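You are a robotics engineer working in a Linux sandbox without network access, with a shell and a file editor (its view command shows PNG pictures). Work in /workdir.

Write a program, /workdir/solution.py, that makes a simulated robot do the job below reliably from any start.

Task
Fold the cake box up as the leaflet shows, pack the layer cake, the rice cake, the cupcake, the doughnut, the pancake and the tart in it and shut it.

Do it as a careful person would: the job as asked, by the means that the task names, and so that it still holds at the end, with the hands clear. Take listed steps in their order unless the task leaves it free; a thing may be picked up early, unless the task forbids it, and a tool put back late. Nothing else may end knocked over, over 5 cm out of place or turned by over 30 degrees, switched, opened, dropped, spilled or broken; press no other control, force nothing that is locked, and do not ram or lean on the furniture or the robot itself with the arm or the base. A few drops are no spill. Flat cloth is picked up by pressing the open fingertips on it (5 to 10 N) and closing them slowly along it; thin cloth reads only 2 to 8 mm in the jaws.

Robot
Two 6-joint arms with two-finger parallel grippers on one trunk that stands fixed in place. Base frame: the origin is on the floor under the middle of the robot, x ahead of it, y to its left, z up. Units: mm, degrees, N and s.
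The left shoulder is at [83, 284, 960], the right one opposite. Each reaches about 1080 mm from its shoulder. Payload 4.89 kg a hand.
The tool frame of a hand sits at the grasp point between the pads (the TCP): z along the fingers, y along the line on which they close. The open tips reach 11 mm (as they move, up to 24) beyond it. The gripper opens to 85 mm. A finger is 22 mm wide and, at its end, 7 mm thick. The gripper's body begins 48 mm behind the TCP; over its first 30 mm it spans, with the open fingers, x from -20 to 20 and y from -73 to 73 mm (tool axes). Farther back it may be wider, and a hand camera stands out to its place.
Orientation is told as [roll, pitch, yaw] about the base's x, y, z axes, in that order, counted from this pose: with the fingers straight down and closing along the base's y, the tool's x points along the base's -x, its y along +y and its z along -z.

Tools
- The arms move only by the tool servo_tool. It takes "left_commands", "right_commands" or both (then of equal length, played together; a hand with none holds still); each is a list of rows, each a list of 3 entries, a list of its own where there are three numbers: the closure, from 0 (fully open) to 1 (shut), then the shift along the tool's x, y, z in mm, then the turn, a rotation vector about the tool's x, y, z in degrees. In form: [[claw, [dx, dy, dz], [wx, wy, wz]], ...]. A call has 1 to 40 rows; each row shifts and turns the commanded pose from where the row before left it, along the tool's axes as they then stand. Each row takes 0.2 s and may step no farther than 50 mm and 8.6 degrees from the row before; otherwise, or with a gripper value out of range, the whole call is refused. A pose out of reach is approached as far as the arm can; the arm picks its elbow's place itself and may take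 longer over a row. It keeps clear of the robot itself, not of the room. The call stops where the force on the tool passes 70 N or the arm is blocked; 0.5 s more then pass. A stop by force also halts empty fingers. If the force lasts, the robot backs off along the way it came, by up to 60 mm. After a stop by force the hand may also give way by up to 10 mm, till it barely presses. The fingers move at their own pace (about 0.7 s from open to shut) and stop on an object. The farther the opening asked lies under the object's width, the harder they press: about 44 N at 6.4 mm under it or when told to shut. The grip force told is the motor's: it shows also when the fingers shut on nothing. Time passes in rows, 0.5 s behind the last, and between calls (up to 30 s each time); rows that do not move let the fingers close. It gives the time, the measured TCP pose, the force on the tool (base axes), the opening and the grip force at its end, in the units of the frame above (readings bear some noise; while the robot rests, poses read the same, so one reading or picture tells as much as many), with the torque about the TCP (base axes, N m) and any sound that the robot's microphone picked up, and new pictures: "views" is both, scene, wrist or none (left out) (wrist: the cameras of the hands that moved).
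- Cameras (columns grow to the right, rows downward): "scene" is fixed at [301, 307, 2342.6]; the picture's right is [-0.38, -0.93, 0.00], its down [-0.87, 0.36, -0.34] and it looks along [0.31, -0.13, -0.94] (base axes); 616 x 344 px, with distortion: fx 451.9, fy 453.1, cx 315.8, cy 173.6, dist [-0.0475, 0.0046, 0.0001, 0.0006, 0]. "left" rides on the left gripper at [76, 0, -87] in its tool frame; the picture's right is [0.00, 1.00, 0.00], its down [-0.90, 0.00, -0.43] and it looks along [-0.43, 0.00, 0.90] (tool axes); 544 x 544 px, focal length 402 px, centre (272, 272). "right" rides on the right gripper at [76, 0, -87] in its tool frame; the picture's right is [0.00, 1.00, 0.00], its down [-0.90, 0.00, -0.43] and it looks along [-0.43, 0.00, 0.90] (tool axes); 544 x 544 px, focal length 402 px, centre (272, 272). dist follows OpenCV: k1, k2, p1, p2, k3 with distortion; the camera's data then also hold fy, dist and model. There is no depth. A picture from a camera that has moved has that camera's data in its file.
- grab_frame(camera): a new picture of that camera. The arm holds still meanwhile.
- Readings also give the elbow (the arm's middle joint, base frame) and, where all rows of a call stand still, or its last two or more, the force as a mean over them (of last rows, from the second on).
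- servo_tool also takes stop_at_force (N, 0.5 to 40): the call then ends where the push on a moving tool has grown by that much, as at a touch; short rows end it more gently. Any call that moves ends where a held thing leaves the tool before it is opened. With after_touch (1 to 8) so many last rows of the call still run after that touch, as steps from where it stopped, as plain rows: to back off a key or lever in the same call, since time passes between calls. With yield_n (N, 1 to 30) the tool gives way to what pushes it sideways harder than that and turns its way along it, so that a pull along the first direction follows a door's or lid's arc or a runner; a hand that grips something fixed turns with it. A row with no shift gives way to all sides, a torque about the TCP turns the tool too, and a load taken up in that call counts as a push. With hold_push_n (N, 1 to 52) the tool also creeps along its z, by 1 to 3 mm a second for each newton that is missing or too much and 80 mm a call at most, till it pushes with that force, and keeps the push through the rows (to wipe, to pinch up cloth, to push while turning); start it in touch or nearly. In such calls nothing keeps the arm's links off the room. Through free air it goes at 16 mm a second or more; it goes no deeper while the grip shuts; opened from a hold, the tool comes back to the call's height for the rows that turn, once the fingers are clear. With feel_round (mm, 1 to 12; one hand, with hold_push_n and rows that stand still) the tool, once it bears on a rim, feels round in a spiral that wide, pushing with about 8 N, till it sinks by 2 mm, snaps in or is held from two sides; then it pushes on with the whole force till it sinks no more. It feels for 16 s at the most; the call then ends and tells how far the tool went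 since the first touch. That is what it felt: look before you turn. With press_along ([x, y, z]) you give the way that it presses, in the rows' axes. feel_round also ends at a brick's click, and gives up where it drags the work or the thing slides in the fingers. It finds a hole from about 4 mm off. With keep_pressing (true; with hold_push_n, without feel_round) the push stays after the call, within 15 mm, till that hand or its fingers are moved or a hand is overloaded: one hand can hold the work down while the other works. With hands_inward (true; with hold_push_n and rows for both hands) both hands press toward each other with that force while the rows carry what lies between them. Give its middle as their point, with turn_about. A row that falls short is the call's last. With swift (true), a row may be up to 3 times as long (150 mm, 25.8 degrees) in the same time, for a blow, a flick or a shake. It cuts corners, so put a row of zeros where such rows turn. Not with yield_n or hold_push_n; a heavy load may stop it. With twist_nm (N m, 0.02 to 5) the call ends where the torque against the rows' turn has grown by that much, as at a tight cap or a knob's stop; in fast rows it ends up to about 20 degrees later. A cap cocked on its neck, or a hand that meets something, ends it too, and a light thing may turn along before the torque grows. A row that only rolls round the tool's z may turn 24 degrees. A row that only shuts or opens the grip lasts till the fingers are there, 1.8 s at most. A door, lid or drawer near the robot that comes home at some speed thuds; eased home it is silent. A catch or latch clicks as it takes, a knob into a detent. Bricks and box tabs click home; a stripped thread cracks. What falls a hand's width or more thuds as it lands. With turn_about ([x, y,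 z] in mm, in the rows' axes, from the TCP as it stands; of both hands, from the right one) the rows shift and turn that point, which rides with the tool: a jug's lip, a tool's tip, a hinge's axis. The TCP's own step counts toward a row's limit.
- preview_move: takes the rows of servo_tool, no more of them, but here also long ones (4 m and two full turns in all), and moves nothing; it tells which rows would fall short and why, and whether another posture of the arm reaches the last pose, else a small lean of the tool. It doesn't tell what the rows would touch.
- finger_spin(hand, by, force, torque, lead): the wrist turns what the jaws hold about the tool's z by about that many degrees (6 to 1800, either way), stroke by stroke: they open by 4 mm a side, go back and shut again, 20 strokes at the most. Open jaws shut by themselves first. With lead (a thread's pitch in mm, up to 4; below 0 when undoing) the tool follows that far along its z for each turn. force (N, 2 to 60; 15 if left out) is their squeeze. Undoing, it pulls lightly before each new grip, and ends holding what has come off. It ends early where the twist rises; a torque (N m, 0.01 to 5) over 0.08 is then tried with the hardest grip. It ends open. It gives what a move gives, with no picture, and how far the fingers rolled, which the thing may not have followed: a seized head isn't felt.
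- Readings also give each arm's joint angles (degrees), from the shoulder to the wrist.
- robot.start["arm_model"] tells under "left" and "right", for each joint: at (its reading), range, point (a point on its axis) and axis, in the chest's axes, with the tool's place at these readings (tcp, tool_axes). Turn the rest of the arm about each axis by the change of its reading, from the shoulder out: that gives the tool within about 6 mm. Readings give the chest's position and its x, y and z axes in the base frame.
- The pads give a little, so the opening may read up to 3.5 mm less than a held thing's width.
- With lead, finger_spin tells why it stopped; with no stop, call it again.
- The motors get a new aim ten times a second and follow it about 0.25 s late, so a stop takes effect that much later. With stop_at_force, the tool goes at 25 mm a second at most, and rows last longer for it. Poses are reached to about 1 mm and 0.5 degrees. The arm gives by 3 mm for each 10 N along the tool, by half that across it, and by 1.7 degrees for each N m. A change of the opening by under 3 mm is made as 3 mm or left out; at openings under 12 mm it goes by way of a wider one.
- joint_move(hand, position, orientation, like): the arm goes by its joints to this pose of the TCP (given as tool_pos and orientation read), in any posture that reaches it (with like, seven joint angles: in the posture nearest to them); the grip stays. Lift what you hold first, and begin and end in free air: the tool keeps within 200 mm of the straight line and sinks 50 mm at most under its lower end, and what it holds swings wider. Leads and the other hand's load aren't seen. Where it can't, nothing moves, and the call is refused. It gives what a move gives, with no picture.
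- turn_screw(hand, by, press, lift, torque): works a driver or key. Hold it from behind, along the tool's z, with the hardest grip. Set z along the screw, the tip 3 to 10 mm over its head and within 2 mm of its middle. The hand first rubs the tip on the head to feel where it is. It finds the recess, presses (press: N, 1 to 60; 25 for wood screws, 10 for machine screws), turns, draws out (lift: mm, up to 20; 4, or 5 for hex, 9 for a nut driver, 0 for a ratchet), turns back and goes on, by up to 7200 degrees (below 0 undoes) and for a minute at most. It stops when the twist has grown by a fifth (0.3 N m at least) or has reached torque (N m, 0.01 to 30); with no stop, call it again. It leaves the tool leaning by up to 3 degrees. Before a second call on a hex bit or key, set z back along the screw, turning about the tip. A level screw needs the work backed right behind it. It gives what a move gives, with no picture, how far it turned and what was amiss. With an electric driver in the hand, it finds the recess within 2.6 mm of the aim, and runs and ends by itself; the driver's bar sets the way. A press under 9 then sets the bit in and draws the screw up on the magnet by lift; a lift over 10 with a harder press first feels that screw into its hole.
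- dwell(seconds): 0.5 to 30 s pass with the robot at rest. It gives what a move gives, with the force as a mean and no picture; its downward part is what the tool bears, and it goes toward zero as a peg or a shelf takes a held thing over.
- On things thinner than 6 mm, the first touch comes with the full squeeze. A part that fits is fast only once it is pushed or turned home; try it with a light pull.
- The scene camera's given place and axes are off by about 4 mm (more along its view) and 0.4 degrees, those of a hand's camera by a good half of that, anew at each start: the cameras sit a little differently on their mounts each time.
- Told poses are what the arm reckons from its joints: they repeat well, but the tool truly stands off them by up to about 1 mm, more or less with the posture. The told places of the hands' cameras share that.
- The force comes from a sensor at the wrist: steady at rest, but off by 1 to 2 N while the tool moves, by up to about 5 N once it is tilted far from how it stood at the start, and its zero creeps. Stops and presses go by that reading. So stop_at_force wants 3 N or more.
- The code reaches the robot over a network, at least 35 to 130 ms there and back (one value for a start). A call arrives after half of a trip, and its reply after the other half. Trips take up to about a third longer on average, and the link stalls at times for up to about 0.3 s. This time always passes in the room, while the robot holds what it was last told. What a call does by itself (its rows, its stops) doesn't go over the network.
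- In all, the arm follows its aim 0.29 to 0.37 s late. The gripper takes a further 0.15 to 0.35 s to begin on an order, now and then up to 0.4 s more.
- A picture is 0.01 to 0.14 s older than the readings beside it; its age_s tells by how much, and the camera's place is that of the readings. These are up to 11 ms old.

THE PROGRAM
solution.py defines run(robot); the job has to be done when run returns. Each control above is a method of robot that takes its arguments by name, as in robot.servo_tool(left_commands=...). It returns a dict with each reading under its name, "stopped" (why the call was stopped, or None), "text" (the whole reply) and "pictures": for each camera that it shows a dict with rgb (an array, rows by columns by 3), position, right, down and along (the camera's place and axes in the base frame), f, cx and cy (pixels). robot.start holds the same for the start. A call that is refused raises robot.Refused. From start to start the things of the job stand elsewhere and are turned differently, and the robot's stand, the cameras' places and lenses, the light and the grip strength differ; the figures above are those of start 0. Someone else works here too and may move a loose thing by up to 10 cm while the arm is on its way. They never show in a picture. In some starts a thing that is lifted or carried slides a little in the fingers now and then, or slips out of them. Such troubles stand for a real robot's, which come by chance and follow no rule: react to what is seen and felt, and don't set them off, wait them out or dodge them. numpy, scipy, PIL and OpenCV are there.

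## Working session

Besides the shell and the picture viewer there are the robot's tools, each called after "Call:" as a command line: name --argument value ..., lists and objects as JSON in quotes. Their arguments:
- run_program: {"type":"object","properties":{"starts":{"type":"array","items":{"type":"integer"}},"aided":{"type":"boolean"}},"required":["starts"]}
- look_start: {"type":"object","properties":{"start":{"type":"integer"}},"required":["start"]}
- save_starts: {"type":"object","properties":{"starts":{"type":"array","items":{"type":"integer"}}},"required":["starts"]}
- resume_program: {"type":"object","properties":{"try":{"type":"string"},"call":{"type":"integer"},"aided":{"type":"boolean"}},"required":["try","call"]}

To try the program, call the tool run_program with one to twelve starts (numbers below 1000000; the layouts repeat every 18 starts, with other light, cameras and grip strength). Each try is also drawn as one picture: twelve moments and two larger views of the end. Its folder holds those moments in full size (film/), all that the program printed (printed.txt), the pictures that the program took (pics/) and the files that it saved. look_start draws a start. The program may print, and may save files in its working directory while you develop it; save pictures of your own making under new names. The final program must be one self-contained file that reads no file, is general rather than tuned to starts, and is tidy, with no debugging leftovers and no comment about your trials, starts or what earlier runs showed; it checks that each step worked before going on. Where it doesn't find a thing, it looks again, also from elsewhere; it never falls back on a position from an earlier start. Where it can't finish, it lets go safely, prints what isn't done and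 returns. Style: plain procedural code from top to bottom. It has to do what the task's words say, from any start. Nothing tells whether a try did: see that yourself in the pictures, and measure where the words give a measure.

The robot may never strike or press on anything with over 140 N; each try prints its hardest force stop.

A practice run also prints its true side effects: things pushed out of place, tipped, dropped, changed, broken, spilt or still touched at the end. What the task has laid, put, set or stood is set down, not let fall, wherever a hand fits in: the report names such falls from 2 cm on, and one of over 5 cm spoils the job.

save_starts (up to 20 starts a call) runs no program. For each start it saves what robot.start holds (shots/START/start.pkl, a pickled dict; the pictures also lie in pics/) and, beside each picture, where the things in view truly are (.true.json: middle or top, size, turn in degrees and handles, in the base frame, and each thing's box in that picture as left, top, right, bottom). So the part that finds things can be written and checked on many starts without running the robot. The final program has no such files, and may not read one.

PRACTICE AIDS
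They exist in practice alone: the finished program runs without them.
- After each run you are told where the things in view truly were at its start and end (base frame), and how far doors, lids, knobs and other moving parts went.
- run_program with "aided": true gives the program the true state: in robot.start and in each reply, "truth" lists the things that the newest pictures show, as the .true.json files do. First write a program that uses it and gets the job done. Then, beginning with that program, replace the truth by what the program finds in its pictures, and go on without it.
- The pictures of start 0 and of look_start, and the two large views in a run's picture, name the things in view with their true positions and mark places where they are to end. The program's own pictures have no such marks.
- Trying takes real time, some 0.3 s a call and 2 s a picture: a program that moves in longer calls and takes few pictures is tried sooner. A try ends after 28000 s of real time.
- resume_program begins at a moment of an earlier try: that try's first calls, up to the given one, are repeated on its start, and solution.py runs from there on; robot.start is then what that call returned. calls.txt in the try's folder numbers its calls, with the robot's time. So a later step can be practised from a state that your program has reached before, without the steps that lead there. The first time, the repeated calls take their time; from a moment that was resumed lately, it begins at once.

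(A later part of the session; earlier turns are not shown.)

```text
truly, at the start (base frame, mm): cake box middle [788.0, -121.0, 741.0], turned 10.0 degrees; layer cake middle [885.0, 280.0, 765.0], turned 73.0 degrees; cake box inside top [788.0, -119.0, 743.0], turned 10.0 degrees; rice cake middle [805.0, -437.0, 765.0], turned -86.0 degrees; cupcake middle [809.0, 318.0, 767.0], turned 61.0 degrees; doughnut middle [890.0, -446.0, 760.0], turned -98.0 degrees; pancake middle [733.0, 357.0, 761.0], turned 76.0 degrees; tart middle [975.0, -455.0, 761.0], turned -83.0 degrees; cake box left front ear middle [688.0, -247.0, 741.0], turned to -0.0 degrees (shut 90.0, open 0.0); cake box lid flap middle [737.0, 177.0, 741.0], turned to 0.0 degrees (shut 90.0, open 0.0); cake box left side middle [669.0, -142.0, 741.0], turned to 0.0 degrees (shut 90.0, open 0.0); leaf board middle [809.0, 318.0, 745.0], turned 66.0 degrees; cake box left lid wing middle [644.0, 66.0, 741.0], turned to 0.0 degrees (shut 90.0, open 0.0); cake box lid middle [753.0, 82.0, 741.0], turned to 0.0 degrees (shut 90.0, open 0.0); cake box front wall middle [806.0, -225.0, 741.0], turned to -0.0 degrees (shut 90.0, open 0.0); cake box wall top middle [811.0, -252.0, 741.0], turned to -0.0 degrees (shut 90.0, open 0.0)
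truly, at the end (base frame, mm): cake box middle [708.0, -78.0, 741.0], turned 1.0 degrees; layer cake middle [653.0, -44.0, 758.0], turned 1.0 degrees; cake box inside top [708.0, -76.0, 743.0], turned 1.0 degrees; rice cake middle [653.0, -110.0, 758.0], turned 1.0 degrees; cupcake middle [700.0, -39.0, 760.0], turned 71.0 degrees; doughnut middle [706.0, -103.0, 753.0], turned -95.0 degrees; pancake middle [755.0, -39.0, 754.0], turned 1.0 degrees; tart middle [759.0, -103.0, 754.0], turned -80.0 degrees; cake box lid middle [707.0, -71.0, 788.0], turned to 93.9 degrees (shut 90.0, open 0.0); cake box back wall middle [706.0, 4.0, 766.0], turned to 87.5 degrees (shut 90.0, open 0.0); cake box wall top middle [709.0, -157.0, 789.0], turned to 90.7 degrees (shut 90.0, open 0.0); cake box left back ear middle [636.0, -1.0, 766.0], turned to 89.4 degrees (shut 90.0, open 0.0); cake box right back ear middle [776.0, 2.0, 766.0], turned to 89.4 degrees (shut 90.0, open 0.0); cake box left lid wing middle [619.0, -76.0, 769.0], turned to 99.3 degrees (shut 90.0, open 0.0); cake box right lid wing middle [797.0, -72.0, 769.0], turned to 98.1 degrees (shut 90.0, open 0.0); cake box left side middle [611.0, -80.0, 766.0], turned to 89.5 degrees (shut 90.0, open 0.0)
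truly, parts that move: cake box left front ear turns from 90 (shut) to 0 (open) degrees: -0 at the start, -29 to 159.2 on the way, 89.6 at the end; cake box lid flap turns from 90 (shut) to 0 (open) degrees: 0 at the start, 0 to 103.3 on the way, 85.7 at the end; cake box left side turns from 90 (shut) to 0 (open) degrees: 0 at the start, -0.1 to 146.9 on the way, 89.5 at the end; cake box left lid wing turns from 90 (shut) to 0 (open) degrees: 0 at the start, 0 to 169.5 on the way, 99.3 at the end; cake box lid turns from 90 (shut) to 0 (open) degrees: 0 at the start, -1.2 to 93.9 on the way, 93.9 at the end; cake box front wall turns from 90 (shut) to 0 (open) degrees: -0 at the start, -0 to 90.6 on the way, 89.4 at the end; cake box wall top turns from 90 (shut) to 0 (open) degrees: -0 at the start, -0 to 98 on the way, 90.7 at the end; cake box left back ear turns from 90 (shut) to 0 (open) degrees: 0 at the start, -28.9 to 160.5 on the way, 89.4 at the end
The box is folded, packed and shut.

start 42: the program ran to its end; ended at 811 s after 371 calls; force stops 0; side effects: none; picture: runs/058_start42/film.png
truly, at the start (base frame, mm): cake box middle [767.0, 5.0, 741.0], turned -161.0 degrees; layer cake middle [711.0, 414.0, 765.0], turned -85.0 degrees; cake box inside top [767.0, 3.0, 743.0], turned -161.0 degrees; rice cake middle [755.0, -373.0, 765.0], turned -153.0 degrees; cupcake middle [796.0, 407.0, 767.0], turned -97.0 degrees; doughnut middle [781.0, -455.0, 760.0], turned -165.0 degrees; pancake middle [881.0, 401.0, 761.0], turned -82.0 degrees; tart middle [807.0, -536.0, 761.0], turned -150.0 degrees; cake box right lid wing middle [729.0, -229.0, 741.0], turned to 0.0 degrees (shut 90.0, open 0.0); leaf board middle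 [781.0, -455.0, 745.0], turned -160.0 degrees; cake box right back ear middle [686.0, -133.0, 741.0], turned to 0.0 degrees (shut 90.0, open 0.0); cake box right front ear middle [618.0, 68.0, 741.0], turned to -0.0 degrees (shut 90.0, open 0.0); cake box inner wall middle [716.0, 156.0, 741.0], turned to 0.0 degrees (shut 90.0, open 0.0); cake box wall top middle [725.0, 131.0, 741.0], turned to -0.0 degrees (shut 90.0, open 0.0); cake box lid flap middle [863.0, -282.0, 741.0], turned to 0.0 degrees (shut 90.0, open 0.0); cake box lid middle [832.0, -191.0, 741.0], turned to 0.0 degrees (shut 90.0, open 0.0)
truly, at the end (base frame, mm): cake box middle [707.0, 59.0, 741.0], turned 179.0 degrees; cake box inside top [707.0, 57.0, 743.0], turned 179.0 degrees; cake box lid middle [707.0, 52.0, 788.0], turned to 93.6 degrees (shut 90.0, open 0.0); cake box back wall middle [705.0, -24.0, 766.0], turned to 87.7 degrees (shut 90.0, open 0.0); cake box wall top middle [708.0, 138.0, 789.0], turned to 94.2 degrees (shut 90.0, open 0.0); cake box right back ear middle [636.0, -17.0, 765.0], turned to 91.5 degrees (shut 90.0, open 0.0); cake box right lid wing middle [618.0, 56.0, 769.0], turned to 99.7 degrees (shut 90.0, open 0.0); cake box left lid wing middle [796.0, 53.0, 769.0], turned to 99.2 degrees (shut 90.0, open 0.0); cake box right side middle [610.0, 61.0, 766.0], turned to 90.0 degrees (shut 90.0, open 0.0); cake box left side middle [803.0, 57.0, 766.0], turned to 89.7 degrees (shut 90.0, open 0.0); cake box lid flap middle [708.0, 129.0, 766.0], turned to 86.1 degrees (shut 90.0, open 0.0); cake box inner wall middle [708.0, 134.0, 765.0], turned to 85.0 degrees (shut 90.0, open 0.0); cake box front wall middle [708.0, 141.0, 766.0], turned to 89.4 degrees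 (shut 90.0, open 0.0); cake box right front ear middle [641.0, 139.0, 766.0], turned to 89.6 degrees (shut 90.0, open 0.0); leaf board middle [762.0, -462.0, 745.0], turned -151.0 degrees
truly, parts that move: cake box right lid wing turns from 90 (shut) to 0 (open) degrees: 0 at the start, 0 to 169.8 on the way, 99.7 at the end; cake box right back ear turns from 90 (shut) to 0 (open) degrees: 0 at the start, -42.1 to 159.2 on the way, 91.5 at the end; cake box right front ear turns from 90 (shut) to 0 (open) degrees: -0 at the start, -42.1 to 158.4 on the way, 89.6 at the end; cake box inner wall turns from 90 (shut) to 0 (open) degrees: 0 at the start, 0 to 108.9 on the way, 85 at the end; cake box wall top turns from 90 (shut) to 0 (open) degrees: -0 at the start, -0 to 98.1 on the way, 94.2 at the end; cake box lid flap turns from 90 (shut) to 0 (open) degrees: 0 at the start, 0 to 104.3 on the way, 86.1 at the end; cake box lid turns from 90 (shut) to 0 (open) degrees: 0 at the start, -1.1 to 93.6 on the way, 93.6 at the end; cake box front wall turns from 90 (shut) to 0 (open) degrees: -0 at the start, -0 to 90.5 on the way, 89.4 at the end
The box is folded, packed and shut.

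start 43: the program ran to its end; ended at 874 s after 389 calls; force stops 0; side effects: none; picture: runs/058_start43/film.png
truly, at the start (base frame, mm): cake box middle [763.0, 57.0, 741.0], turned -159.0 degrees; layer cake middle [757.0, 322.0, 765.0], turned 11.0 degrees; cake box inside top [764.0, 56.0, 743.0], turned -159.0 degrees; rice cake middle [911.0, -385.0, 765.0], turned 157.0 degrees; cupcake middle [755.0, 407.0, 767.0], turned -1.0 degrees; doughnut middle [864.0, -457.0, 760.0], turned 145.0 degrees; pancake middle [752.0, 493.0, 761.0], turned 14.0 degrees; tart middle [818.0, -528.0, 761.0], turned 160.0 degrees; cake box right lid wing middle [735.0, -178.0, 741.0], turned to 0.0 degrees (shut 90.0, open 0.0); cake box lid flap middle [871.0, -225.0, 741.0], turned to 0.0 degrees (shut 90.0, open 0.0); cake box lid middle [837.0, -136.0, 741.0], turned to 0.0 degrees (shut 90.0, open 0.0); cake box right back ear middle [688.0, -84.0, 741.0], turned to 0.0 degrees (shut 90.0, open 0.0); leaf board middle [864.0, -457.0, 745.0], turned 150.0 degrees; cake box right front ear middle [612.0, 114.0, 741.0], turned to -0.0 degrees (shut 90.0, open 0.0); cake box inner wall middle [706.0, 207.0, 741.0], turned to 0.0 degrees (shut 90.0, open 0.0); cake box wall top middle [716.0, 182.0, 741.0], turned to -0.0 degrees (shut 90.0, open 0.0)
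truly, at the end (base frame, mm): cake box middle [706.0, 54.0, 741.0], turned 179.0 degrees; cake box inside top [706.0, 52.0, 743.0], turned 179.0 degrees; cake box lid middle [706.0, 47.0, 787.0], turned to 94.5 degrees (shut 90.0, open 0.0); cake box back wall middle [706.0, -29.0, 766.0], turned to 87.5 degrees (shut 90.0, open 0.0); cake box wall top middle [707.0, 132.0, 789.0], turned to 94.4 degrees (shut 90.0, open 0.0); cake box right back ear middle [636.0, -24.0, 765.0], turned to 89.4 degrees (shut 90.0, open 0.0); cake box right lid wing middle [617.0, 50.0, 768.0], turned to 99.6 degrees (shut 90.0, open 0.0); cake box left lid wing middle [795.0, 48.0, 768.0], turned to 99.3 degrees (shut 90.0, open 0.0); cake box right side middle [610.0, 55.0, 766.0], turned to 90.1 degrees (shut 90.0, open 0.0); cake box left side middle [803.0, 53.0, 766.0], turned to 89.7 degrees (shut 90.0, open 0.0); cake box lid flap middle [707.0, 124.0, 764.0], turned to 85.2 degrees (shut 90.0, open 0.0); cake box inner wall middle [707.0, 128.0, 765.0], turned to 84.7 degrees (shut 90.0, open 0.0); cake box front wall middle [707.0, 136.0, 766.0], turned to 89.4 degrees (shut 90.0, open 0.0); cake box right front ear middle [640.0, 133.0, 765.0], turned to 89.6 degrees (shut 90.0, open 0.0); leaf board middle [864.0, -457.0, 745.0], turned 150.0 degrees; box leaflet middle [1109.0, -52.0, 873.0], turned -92.0 degrees
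truly, parts that move: cake box right lid wing turns from 90 (shut) to 0 (open) degrees: 0 at the start, -0.3 to 170.1 on the way, 99.6 at the end; cake box lid flap turns from 90 (shut) to 0 (open) degrees: 0 at the start, 0 to 105.1 on the way, 85.2 at the end; cake box lid turns from 90 (shut) to 0 (open) degrees: 0 at the start, -1.3 to 94.5 on the way, 94.5 at the end; cake box right back ear turns from 90 (shut) to 0 (open) degrees: 0 at the start, -44.5 to 162.1 on the way, 89.4 at the end; cake box right front ear turns from 90 (shut) to 0 (open) degrees: -0 at the start, -44.5 to 161 on the way, 89.6 at the end; cake box inner wall turns from 90 (shut) to 0 (open) degrees: 0 at the start, 0 to 109.2 on the way, 84.7 at the end; cake box wall top turns from 90 (shut) to 0 (open) degrees: -0 at the start, -0 to 98 on the way, 94.4 at the end; cake box front wall turns from 90 (shut) to 0 (open) degrees: -0 at the start, -0 to 90.5 on the way, 89.4 at the end
The box is folded, packed and shut.

start 44: the program ran to its end; ended at 795 s after 380 calls; force stops 0; side effects: none; picture: runs/058_start44/film.png
truly, at the start (base frame, mm): cake box middle [846.0, 41.0, 741.0], turned 156.0 degrees; layer cake middle [799.0, 515.0, 765.0], turned -168.0 degrees; cake box inside top [846.0, 39.0, 743.0], turned 156.0 degrees; rice cake middle [879.0, -502.0, 765.0], turned 12.0 degrees; cupcake middle [803.0, 430.0, 767.0], turned -180.0 degrees; doughnut middle [876.0, -417.0, 760.0], turned 0.0 degrees; pancake middle [807.0, 345.0, 761.0], turned -165.0 degrees; tart middle [873.0, -332.0, 761.0], turned 15.0 degrees; cake box right front ear middle [780.0, 188.0, 741.0], turned to -0.0 degrees (shut 90.0, open 0.0); cake box right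 lid wing middle [660.0, -105.0, 741.0], turned to 0.0 degrees (shut 90.0, open 0.0); cake box lid flap middle [723.0, -235.0, 741.0], turned to 0.0 degrees (shut 90.0, open 0.0); leaf board middle [803.0, 430.0, 745.0], turned -175.0 degrees; cake box right side middle [736.0, 90.0, 741.0], turned to 0.0 degrees (shut 90.0, open 0.0); cake box lid middle [762.0, -148.0, 741.0], turned to -0.0 degrees (shut 90.0, open 0.0); cake box right back ear middle [693.0, -6.0, 741.0], turned to 0.0 degrees (shut 90.0, open 0.0); cake box wall top middle [901.0, 162.0, 741.0], turned to -0.0 degrees (shut 90.0, open 0.0)
truly, at the end (base frame, mm): cake box inside top [807.0, 59.0, 743.0], turned -180.0 degrees; cake box lid middle [807.0, 54.0, 787.0], turned to 93.7 degrees (shut 90.0, open 0.0); cake box back wall middle [807.0, -22.0, 766.0], turned to 88.0 degrees (shut 90.0, open 0.0); cake box wall top middle [807.0, 139.0, 789.0], turned to 91.5 degrees (shut 90.0, open 0.0); cake box right back ear middle [738.0, -16.0, 766.0], turned to 94.1 degrees (shut 90.0, open 0.0); cake box right lid wing middle [718.0, 56.0, 769.0], turned to 98.5 degrees (shut 90.0, open 0.0); cake box left lid wing middle [896.0, 57.0, 769.0], turned to 99.9 degrees (shut 90.0, open 0.0); cake box right side middle [710.0, 60.0, 766.0], turned to 89.6 degrees (shut 90.0, open 0.0); cake box left side middle [904.0, 61.0, 766.0], turned to 89.6 degrees (shut 90.0, open 0.0); cake box lid flap middle [807.0, 131.0, 765.0], turned to 86.1 degrees (shut 90.0, open 0.0); cake box inner wall middle [807.0, 135.0, 766.0], turned to 87.6 degrees (shut 90.0, open 0.0); cake box front wall middle [807.0, 142.0, 766.0], turned to 89.4 degrees (shut 90.0, open 0.0); cake box right front ear middle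 [739.0, 138.0, 766.0], turned to 89.6 degrees (shut 90.0, open 0.0); leaf board middle [876.0, -417.0, 745.0], turned 5.0 degrees
truly, parts that move: cake box right front ear turns from 90 (shut) to 0 (open) degrees: -0 at the start, -29.7 to 159.2 on the way, 89.6 at the end; cake box right lid wing turns from 90 (shut) to 0 (open) degrees: 0 at the start, -1.1 to 168.1 on the way, 98.5 at the end; cake box lid flap turns from 90 (shut) to 0 (open) degrees: 0 at the start, 0 to 103 on the way, 86.1 at the end; cake box right side turns from 90 (shut) to 0 (open) degrees: 0 at the start, -0.3 to 147.1 on the way, 89.6 at the end; cake box lid turns from 90 (shut) to 0 (open) degrees: -0 at the start, -1.2 to 93.7 on the way, 93.7 at the end; cake box right back ear turns from 90 (shut) to 0 (open) degrees: 0 at the start, -29.6 to 161.4 on the way, 94.1 at the end; cake box wall top turns from 90 (shut) to 0 (open) degrees: -0 at the start, -0 to 97.8 on the way, 91.5 at the end; cake box back wall turns from 90 (shut) to 0 (open) degrees: -0 at the start, -0 to 90.7 on the way, 88 at the end
The box is folded, packed and shut.

start 46: the program ran to its end; ended at 854 s after 376 calls; force stops 0; side effects: none; picture: runs/058_start46/film.png
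truly, at the start (base frame, mm): cake box middle [794.0, 93.0, 741.0], turned 23.0 degrees; layer cake middle [949.0, 456.0, 765.0], turned 67.0 degrees; cake box inside top [794.0, 95.0, 743.0], turned 23.0 degrees; rice cake middle [774.0, -281.0, 765.0], turned -84.0 degrees; cupcake middle [878.0, 502.0, 767.0], turned 55.0 degrees; doughnut middle [859.0, -287.0, 760.0], turned -96.0 degrees; pancake middle [806.0, 548.0, 761.0], turned 70.0 degrees; tart middle [943.0, -293.0, 761.0], turned -81.0 degrees
truly, at the end (base frame, mm): cake box middle [756.0, -26.0, 741.0], turned 0.0 degrees; layer cake middle [704.0, 9.0, 758.0], turned 0.0 degrees; cake box inside top [756.0, -25.0, 743.0], turned 0.0 degrees; rice cake middle [703.0, -57.0, 758.0], turned 0.0 degrees; cupcake middle [752.0, 12.0, 760.0], turned 48.0 degrees; doughnut middle [755.0, -50.0, 753.0], turned -108.0 degrees; pancake middle [804.0, 11.0, 754.0], turned 0.0 degrees; tart middle [808.0, -53.0, 754.0], turned -90.0 degrees; cake box lid middle [756.0, -19.0, 787.0], turned to 94.3 degrees (shut 90.0, open 0.0); cake box back wall middle [756.0, 56.0, 766.0], turned to 87.5 degrees (shut 90.0, open 0.0); cake box wall top middle [756.0, -105.0, 789.0], turned to 94.1 degrees (shut 90.0, open 0.0); cake box left back ear middle [687.0, 52.0, 765.0], turned to 89.4 degrees (shut 90.0, open 0.0); cake box right back ear middle [826.0, 52.0, 766.0], turned to 89.4 degrees (shut 90.0, open 0.0); cake box left lid wing middle [667.0, -21.0, 769.0], turned to 98.2 degrees (shut 90.0, open 0.0); cake box right lid wing middle [845.0, -22.0, 769.0], turned to 98.3 degrees (shut 90.0, open 0.0); cake box left side middle [660.0, -26.0, 766.0], turned to 90.1 degrees (shut 90.0, open 0.0)
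truly, parts that move: cake box left back ear turns from 90 (shut) to 0 (open) degrees: 0 at the start, -31.1 to 161.3 on the way, 89.4 at the end; cake box left lid wing turns from 90 (shut) to 0 (open) degrees: 0 at the start, -0.5 to 167.6 on the way, 98.2 at the end; cake box back wall turns from 90 (shut) to 0 (open) degrees: -0 at the start, -0 to 90.7 on the way, 87.5 at the end; cake box left side turns from 90 (shut) to 0 (open) degrees: 0 at the start, -0.4 to 147.4 on the way, 90.1 at the end; cake box left front ear turns from 90 (shut) to 0 (open) degrees: -0 at the start, -31.1 to 159.9 on the way, 89.6 at the end; cake box lid turns from 90 (shut) to 0 (open) degrees: -0 at the start, -1.1 to 94.3 on the way, 94.3 at the end; cake box front wall turns from 90 (shut) to 0 (open) degrees: -0 at the start, -0 to 90.5 on the way, 89.4 at the end; cake box wall top turns from 90 (shut) to 0 (open) degrees: -0 at the start, -0 to 98.1 on the way, 94.1 at the end
The box is folded, packed and shut.

start 48: the program ran to its end; ended at 818 s after 366 calls; force stops 0; side effects: none; picture: runs/058_start48/film.png
truly, at the start (base frame, mm): cake box middle [768.0, 37.0, 741.0], turned -179.0 degrees; layer cake middle [779.0, 330.0, 765.0], turned -80.0 degrees; cake box inside top [769.0, 36.0, 743.0], turned -179.0 degrees; rice cake middle [744.0, -498.0, 765.0], turned -107.0 degrees; cupcake middle [864.0, 330.0, 767.0], turned -92.0 degrees; doughnut middle [820.0, -536.0, 760.0], turned -119.0 degrees; pancake middle [950.0, 330.0, 761.0], turned -77.0 degrees; tart middle [897.0, -573.0, 761.0], turned -104.0 degrees; cake box lid flap middle [776.0, -265.0, 741.0], turned to 0.0 degrees (shut 90.0, open 0.0); cake box right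 lid wing middle [663.0, -174.0, 741.0], turned to 0.0 degrees (shut 90.0, open 0.0); cake box lid middle [773.0, -169.0, 741.0], turned to 0.0 degrees (shut 90.0, open 0.0); cake box left lid wing middle [884.0, -169.0, 741.0], turned to 0.0 degrees (shut 90.0, open 0.0); leaf board middle [820.0, -536.0, 745.0], turned -114.0 degrees; cake box right back ear middle [651.0, -71.0, 741.0], turned to 0.0 degrees (shut 90.0, open 0.0); cake box back wall middle [771.0, -68.0, 741.0], turned to -0.0 degrees (shut 90.0, open 0.0); box leaflet middle [1032.0, -179.0, 873.0], turned -92.0 degrees
truly, at the end (base frame, mm): cake box inside top [708.0, 66.0, 743.0], turned 180.0 degrees; cake box lid middle [707.0, 61.0, 787.0], turned to 94.4 degrees (shut 90.0, open 0.0); cake box back wall middle [707.0, -15.0, 766.0], turned to 87.7 degrees (shut 90.0, open 0.0); cake box wall top middle [708.0, 146.0, 789.0], turned to 94.1 degrees (shut 90.0, open 0.0); cake box right back ear middle [638.0, -10.0, 765.0], turned to 91.2 degrees (shut 90.0, open 0.0); cake box right lid wing middle [619.0, 63.0, 768.0], turned to 100.4 degrees (shut 90.0, open 0.0); cake box left lid wing middle [797.0, 63.0, 768.0], turned to 99.3 degrees (shut 90.0, open 0.0); cake box right side middle [611.0, 68.0, 766.0], turned to 90.1 degrees (shut 90.0, open 0.0); cake box left side middle [804.0, 67.0, 766.0], turned to 89.8 degrees (shut 90.0, open 0.0); cake box lid flap middle [708.0, 138.0, 764.0], turned to 85.3 degrees (shut 90.0, open 0.0); cake box inner wall middle [708.0, 142.0, 765.0], turned to 85.0 degrees (shut 90.0, open 0.0); cake box front wall middle [708.0, 149.0, 766.0], turned to 89.4 degrees (shut 90.0, open 0.0); cake box right front ear middle [640.0, 146.0, 765.0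], turned to 89.6 degrees (shut 90.0, open 0.0); box leaflet middle [1032.0, -179.0, 873.0], turned -92.0 degrees; leaf board middle [820.0, -536.0, 745.0], turned -114.0 degrees; leaf board middle [864.0, 330.0, 745.0], turned -87.0 degrees
truly, parts that move: cake box lid flap turns from 90 (shut) to 0 (open) degrees: 0 at the start, 0 to 103.4 on the way, 85.3 at the end; cake box right lid wing turns from 90 (shut) to 0 (open) degrees: 0 at the start, 0 to 171 on the way, 100.4 at the end; cake box lid turns from 90 (shut) to 0 (open) degrees: 0 at the start, -1.2 to 94.4 on the way, 94.4 at the end; cake box left lid wing turns from 90 (shut) to 0 (open) degrees: 0 at the start, 0 to 169.3 on the way, 99.3 at the end; cake box right back ear turns from 90 (shut) to 0 (open) degrees: 0 at the start, -38.3 to 160.2 on the way, 91.2 at the end; cake box back wall turns from 90 (shut) to 0 (open) degrees: -0 at the start, -0 to 90.7 on the way, 87.7 at the end; cake box right front ear turns from 90 (shut) to 0 (open) degrees: -0 at the start, -38.3 to 156.6 on the way, 89.6 at the end; cake box right side turns from 90 (shut) to 0 (open) degrees: 0 at the start, -0.2 to 149 on the way, 90.1 at the end
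The box is folded, packed and shut.

start 49: the program ran to its end; ended at 812 s after 379 calls; force stops 0; side effects: none; picture: runs/058_start49/film.png
truly, at the start (base frame, mm): cake box middle [810.0, -118.0, 741.0], turned 175.0 degrees; layer cake middle [727.0, 442.0, 765.0], turned -142.0 degrees; cake box inside top [810.0, -119.0, 743.0], turned 175.0 degrees; rice cake middle [1038.0, -536.0, 765.0], turned 120.0 degrees; cupcake middle [768.0, 367.0, 767.0], turned -154.0 degrees; doughnut middle [959.0, -566.0, 760.0], turned 108.0 degrees; pancake middle [808.0, 292.0, 761.0], turned -139.0 degrees; tart middle [879.0, -596.0, 761.0], turned 123.0 degrees; cake box right back ear middle [680.0, -211.0, 741.0], turned to 0.0 degrees (shut 90.0, open 0.0); cake box right lid wing middle [681.0, -316.0, 741.0], turned to 0.0 degrees (shut 90.0, open 0.0); cake box right front ear middle [700.0, 0.0, 741.0], turned to -0.0 degrees (shut 90.0, open 0.0); cake box right side middle [690.0, -107.0, 741.0], turned to 0.0 degrees (shut 90.0, open 0.0); cake box back wall middle [800.0, -223.0, 741.0], turned to -0.0 degrees (shut 90.0, open 0.0); cake box lid middle [791.0, -323.0, 741.0], turned to 0.0 degrees (shut 90.0, open 0.0); cake box inner wall middle [825.0, 42.0, 741.0], turned to 0.0 degrees (shut 90.0, open 0.0); cake box wall top middle [822.0, 15.0, 741.0], turned to -0.0 degrees (shut 90.0, open 0.0)
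truly, at the end (base frame, mm): cake box middle [707.0, 63.0, 741.0], turned 180.0 degrees; cake box inside top [707.0, 61.0, 743.0], turned 180.0 degrees; cake box lid middle [707.0, 56.0, 787.0], turned to 94.4 degrees (shut 90.0, open 0.0); cake box back wall middle [707.0, -20.0, 766.0], turned to 87.7 degrees (shut 90.0, open 0.0); cake box wall top middle [707.0, 142.0, 789.0], turned to 94.2 degrees (shut 90.0, open 0.0); cake box right lid wing middle [618.0, 59.0, 768.0], turned to 99.3 degrees (shut 90.0, open 0.0); cake box left lid wing middle [796.0, 58.0, 768.0], turned to 98.9 degrees (shut 90.0, open 0.0); cake box right side middle [611.0, 63.0, 766.0], turned to 90.2 degrees (shut 90.0, open 0.0); cake box left side middle [804.0, 63.0, 766.0], turned to 89.8 degrees (shut 90.0, open 0.0); cake box lid flap middle [707.0, 133.0, 764.0], turned to 85.3 degrees (shut 90.0, open 0.0); cake box inner wall middle [707.0, 138.0, 765.0], turned to 84.9 degrees (shut 90.0, open 0.0); cake box front wall middle [707.0, 145.0, 766.0], turned to 89.4 degrees (shut 90.0, open 0.0); cake box right front ear middle [640.0, 142.0, 765.0], turned to 89.6 degrees (shut 90.0, open 0.0); leaf board middle [767.0, 367.0, 745.0], turned -149.0 degrees; box leaflet middle [1114.0, -26.0, 873.0], turned -82.0 degrees
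truly, parts that move: cake box right back ear turns from 90 (shut) to 0 (open) degrees: 0 at the start, -44.7 to 161.7 on the way, 91 at the end; cake box right lid wing turns from 90 (shut) to 0 (open) degrees: 0 at the start, -1.1 to 169.2 on the way, 99.3 at the end; cake box right front ear turns from 90 (shut) to 0 (open) degrees: -0 at the start, -44.7 to 160.4 on the way, 89.6 at the end; cake box right side turns from 90 (shut) to 0 (open) degrees: 0 at the start, -0.5 to 150.6 on the way, 90.2 at the end; cake box back wall turns from 90 (shut) to 0 (open) degrees: -0 at the start, -0 to 90.7 on the way, 87.7 at the end; cake box lid turns from 90 (shut) to 0 (open) degrees: 0 at the start, -1.2 to 94.4 on the way, 94.4 at the end; cake box inner wall turns from 90 (shut) to 0 (open) degrees: 0 at the start, 0 to 109.4 on the way, 84.9 at the end; cake box wall top turns from 90 (shut) to 0 (open) degrees: -0 at the start, -0 to 98.5 on the way, 94.2 at the end
The box is folded, packed and shut.

start 62: the program ran to its end; ended at 804 s after 370 calls; force stops 0; side effects: none; picture: runs/058_start62/film.png
truly, at the start (base frame, mm): cake box middle [846.0, 41.0, 741.0], turned 156.0 degrees; layer cake middle [799.0, 515.0, 765.0], turned -168.0 degrees; cake box inside top [846.0, 39.0, 743.0], turned 156.0 degrees; rice cake middle [879.0, -502.0, 765.0], turned 12.0 degrees; cupcake middle [803.0, 430.0, 767.0], turned -180.0 degrees; doughnut middle [876.0, -417.0, 760.0], turned 0.0 degrees; pancake middle [807.0, 345.0, 761.0], turned -165.0 degrees; tart middle [873.0, -332.0, 761.0], turned 15.0 degrees; cake box right front ear middle [780.0, 188.0, 741.0], turned to -0.0 degrees (shut 90.0, open 0.0); cake box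 right side middle [736.0, 90.0, 741.0], turned to 0.0 degrees (shut 90.0, open 0.0); leaf board middle [803.0, 430.0, 745.0], turned -175.0 degrees; cake box right back ear middle [693.0, -6.0, 741.0], turned to 0.0 degrees (shut 90.0, open 0.0); cake box wall top middle [901.0, 162.0, 741.0], turned to -0.0 degrees (shut 90.0, open 0.0); cake box front wall middle [890.0, 137.0, 741.0], turned to -0.0 degrees (shut 90.0, open 0.0); cake box inner wall middle [912.0, 187.0, 741.0], turned to -0.0 degrees (shut 90.0, open 0.0)
truly, at the end (base frame, mm): cake box inside top [806.0, 61.0, 743.0], turned -180.0 degrees; cake box lid middle [806.0, 56.0, 787.0], turned to 94.5 degrees (shut 90.0, open 0.0); cake box back wall middle [807.0, -20.0, 766.0], turned to 87.6 degrees (shut 90.0, open 0.0); cake box wall top middle [806.0, 141.0, 789.0], turned to 91.2 degrees (shut 90.0, open 0.0); cake box right lid wing middle [717.0, 58.0, 768.0], turned to 98.6 degrees (shut 90.0, open 0.0); cake box left lid wing middle [896.0, 59.0, 768.0], turned to 98.7 degrees (shut 90.0, open 0.0); cake box right side middle [710.0, 62.0, 766.0], turned to 89.9 degrees (shut 90.0, open 0.0); cake box left side middle [903.0, 63.0, 766.0], turned to 89.6 degrees (shut 90.0, open 0.0); cake box lid flap middle [806.0, 133.0, 764.0], turned to 85.1 degrees (shut 90.0, open 0.0); cake box inner wall middle [806.0, 138.0, 766.0], turned to 88.0 degrees (shut 90.0, open 0.0); cake box front wall middle [806.0, 145.0, 766.0], turned to 89.4 degrees (shut 90.0, open 0.0); cake box right front ear middle [739.0, 141.0, 766.0], turned to 89.6 degrees (shut 90.0, open 0.0); leaf board middle [876.0, -417.0, 745.0], turned 5.0 degrees
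truly, parts that move: cake box right front ear turns from 90 (shut) to 0 (open) degrees: -0 at the start, -41.2 to 159.4 on the way, 89.6 at the end; cake box right side turns from 90 (shut) to 0 (open) degrees: 0 at the start, -1.1 to 149.7 on the way, 89.9 at the end; cake box right back ear turns from 90 (shut) to 0 (open) degrees: 0 at the start, -41.2 to 161.9 on the way, 89.4 at the end; cake box wall top turns from 90 (shut) to 0 (open) degrees: -0 at the start, -0 to 97.8 on the way, 91.2 at the end; cake box front wall turns from 90 (shut) to 0 (open) degrees: -0 at the start, -0 to 90.2 on the way, 89.4 at the end; cake box inner wall turns from 90 (shut) to 0 (open) degrees: -0 at the start, -0 to 107.1 on the way, 88 at the end; cake box right lid wing turns from 90 (shut) to 0 (open) degrees: 0 at the start, -0.4 to 168.3 on the way, 98.6 at the end; cake box lid flap turns from 90 (shut) to 0 (open) degrees: 0 at the start, 0 to 103.8 on the way, 85.1 at the end
The box is folded, packed and shut.

start 56: the program ran to its end; ended at 808 s after 366 calls; force stops 0; side effects: none; picture: runs/058_start56/film.png
truly, at the start (base frame, mm): cake box middle [838.0, 115.0, 741.0], turned 154.0 degrees; layer cake middle [810.0, 428.0, 765.0], turned -34.0 degrees; cake box inside top [837.0, 114.0, 743.0], turned 154.0 degrees; rice cake middle [746.0, -427.0, 765.0], turned -20.0 degrees; cupcake middle [868.0, 490.0, 767.0], turned -46.0 degrees; doughnut middle [788.0, -353.0, 760.0], turned -32.0 degrees; pancake middle [927.0, 552.0, 761.0], turned -31.0 degrees; tart middle [829.0, -278.0, 761.0], turned -17.0 degrees; cake box lid flap middle [706.0, -157.0, 741.0], turned to 0.0 degrees (shut 90.0, open 0.0); leaf board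 middle [788.0, -353.0, 745.0], turned -27.0 degrees; cake box lid middle [748.0, -70.0, 741.0], turned to 0.0 degrees (shut 90.0, open 0.0); cake box left lid wing middle [846.0, -122.0, 741.0], turned to 0.0 degrees (shut 90.0, open 0.0); cake box right lid wing middle [647.0, -25.0, 741.0], turned to 0.0 degrees (shut 90.0, open 0.0); cake box back wall middle [792.0, 20.0, 741.0], turned to -0.0 degrees (shut 90.0, open 0.0); cake box left back ear middle [900.0, -32.0, 741.0], turned to 0.0 degrees (shut 90.0, open 0.0); cake box right back ear middle [684.0, 73.0, 741.0], turned to 0.0 degrees (shut 90.0, open 0.0)
truly, at the end (base frame, mm): cake box middle [757.0, 83.0, 741.0], turned 179.0 degrees; cake box inside top [757.0, 82.0, 743.0], turned 179.0 degrees; cake box lid middle [756.0, 76.0, 788.0], turned to 93.7 degrees (shut 90.0, open 0.0); cake box back wall middle [755.0, 1.0, 766.0], turned to 87.5 degrees (shut 90.0, open 0.0); cake box wall top middle [758.0, 162.0, 790.0], turned to 89.6 degrees (shut 90.0, open 0.0); cake box right back ear middle [686.0, 6.0, 766.0], turned to 89.4 degrees (shut 90.0, open 0.0); cake box right lid wing middle [667.0, 81.0, 770.0], turned to 98.8 degrees (shut 90.0, open 0.0); cake box left lid wing middle [846.0, 77.0, 770.0], turned to 98.1 degrees (shut 90.0, open 0.0); cake box right side middle [660.0, 85.0, 766.0], turned to 89.7 degrees (shut 90.0, open 0.0); cake box left side middle [853.0, 82.0, 766.0], turned to 89.4 degrees (shut 90.0, open 0.0); cake box lid flap middle [758.0, 154.0, 767.0], turned to 86.0 degrees (shut 90.0, open 0.0); cake box inner wall middle [758.0, 158.0, 766.0], turned to 89.5 degrees (shut 90.0, open 0.0); cake box front wall middle [758.0, 165.0, 766.0], turned to 89.4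 degrees (shut 90.0, open 0.0); cake box right front ear middle [691.0, 163.0, 766.0], turned to 89.6 degrees (shut 90.0, open 0.0); leaf board middle [794.0, -357.0, 745.0], turned -30.0 degrees; box leaflet middle [1161.0, 19.0, 873.0], turned -100.0 degrees
truly, parts that move: cake box lid flap turns from 90 (shut) to 0 (open) degrees: 0 at the start, 0 to 103.6 on the way, 86 at the end; cake box lid turns from 90 (shut) to 0 (open) degrees: 0 at the start, -1.3 to 93.7 on the way, 93.7 at the end; cake box left lid wing turns from 90 (shut) to 0 (open) degrees: 0 at the start, 0 to 167.4 on the way, 98.1 at the end; cake box right lid wing turns from 90 (shut) to 0 (open) degrees: 0 at the start, 0 to 168.4 on the way, 98.8 at the end; cake box back wall turns from 90 (shut) to 0 (open) degrees: -0 at the start, -0 to 90.7 on the way, 87.5 at the end; cake box left back ear turns from 90 (shut) to 0 (open) degrees: 0 at the start, -25.1 to 161.9 on the way, 89.4 at the end; cake box right back ear turns from 90 (shut) to 0 (open) degrees: 0 at the start, -29.3 to 160.1 on the way, 89.4 at the end; cake box right side turns from 90 (shut) to 0 (open) degrees: 0 at the start, -0.2 to 147 on the way, 89.7 at the end
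The box is folded, packed and shut.
```

```bash
cd /workdir; ls; ls runs | tail -15; wc -l dev/p*.py
```

```text
dev
good054
good056
old
pics
runs
shots
solution.py
start0
057_start4
057_start7
057_start9
058_start38
058_start39
058_start40
058_start41
058_start42
058_start43
058_start44
058_start46
058_start48
058_start49
058_start56
058_start62
  210 dev/p1_head.py
  223 dev/p2_vision.py
  372 dev/p3_fold.py
  233 dev/p4_pack.py
   36 dev/p5_run.py
 1074 total
```

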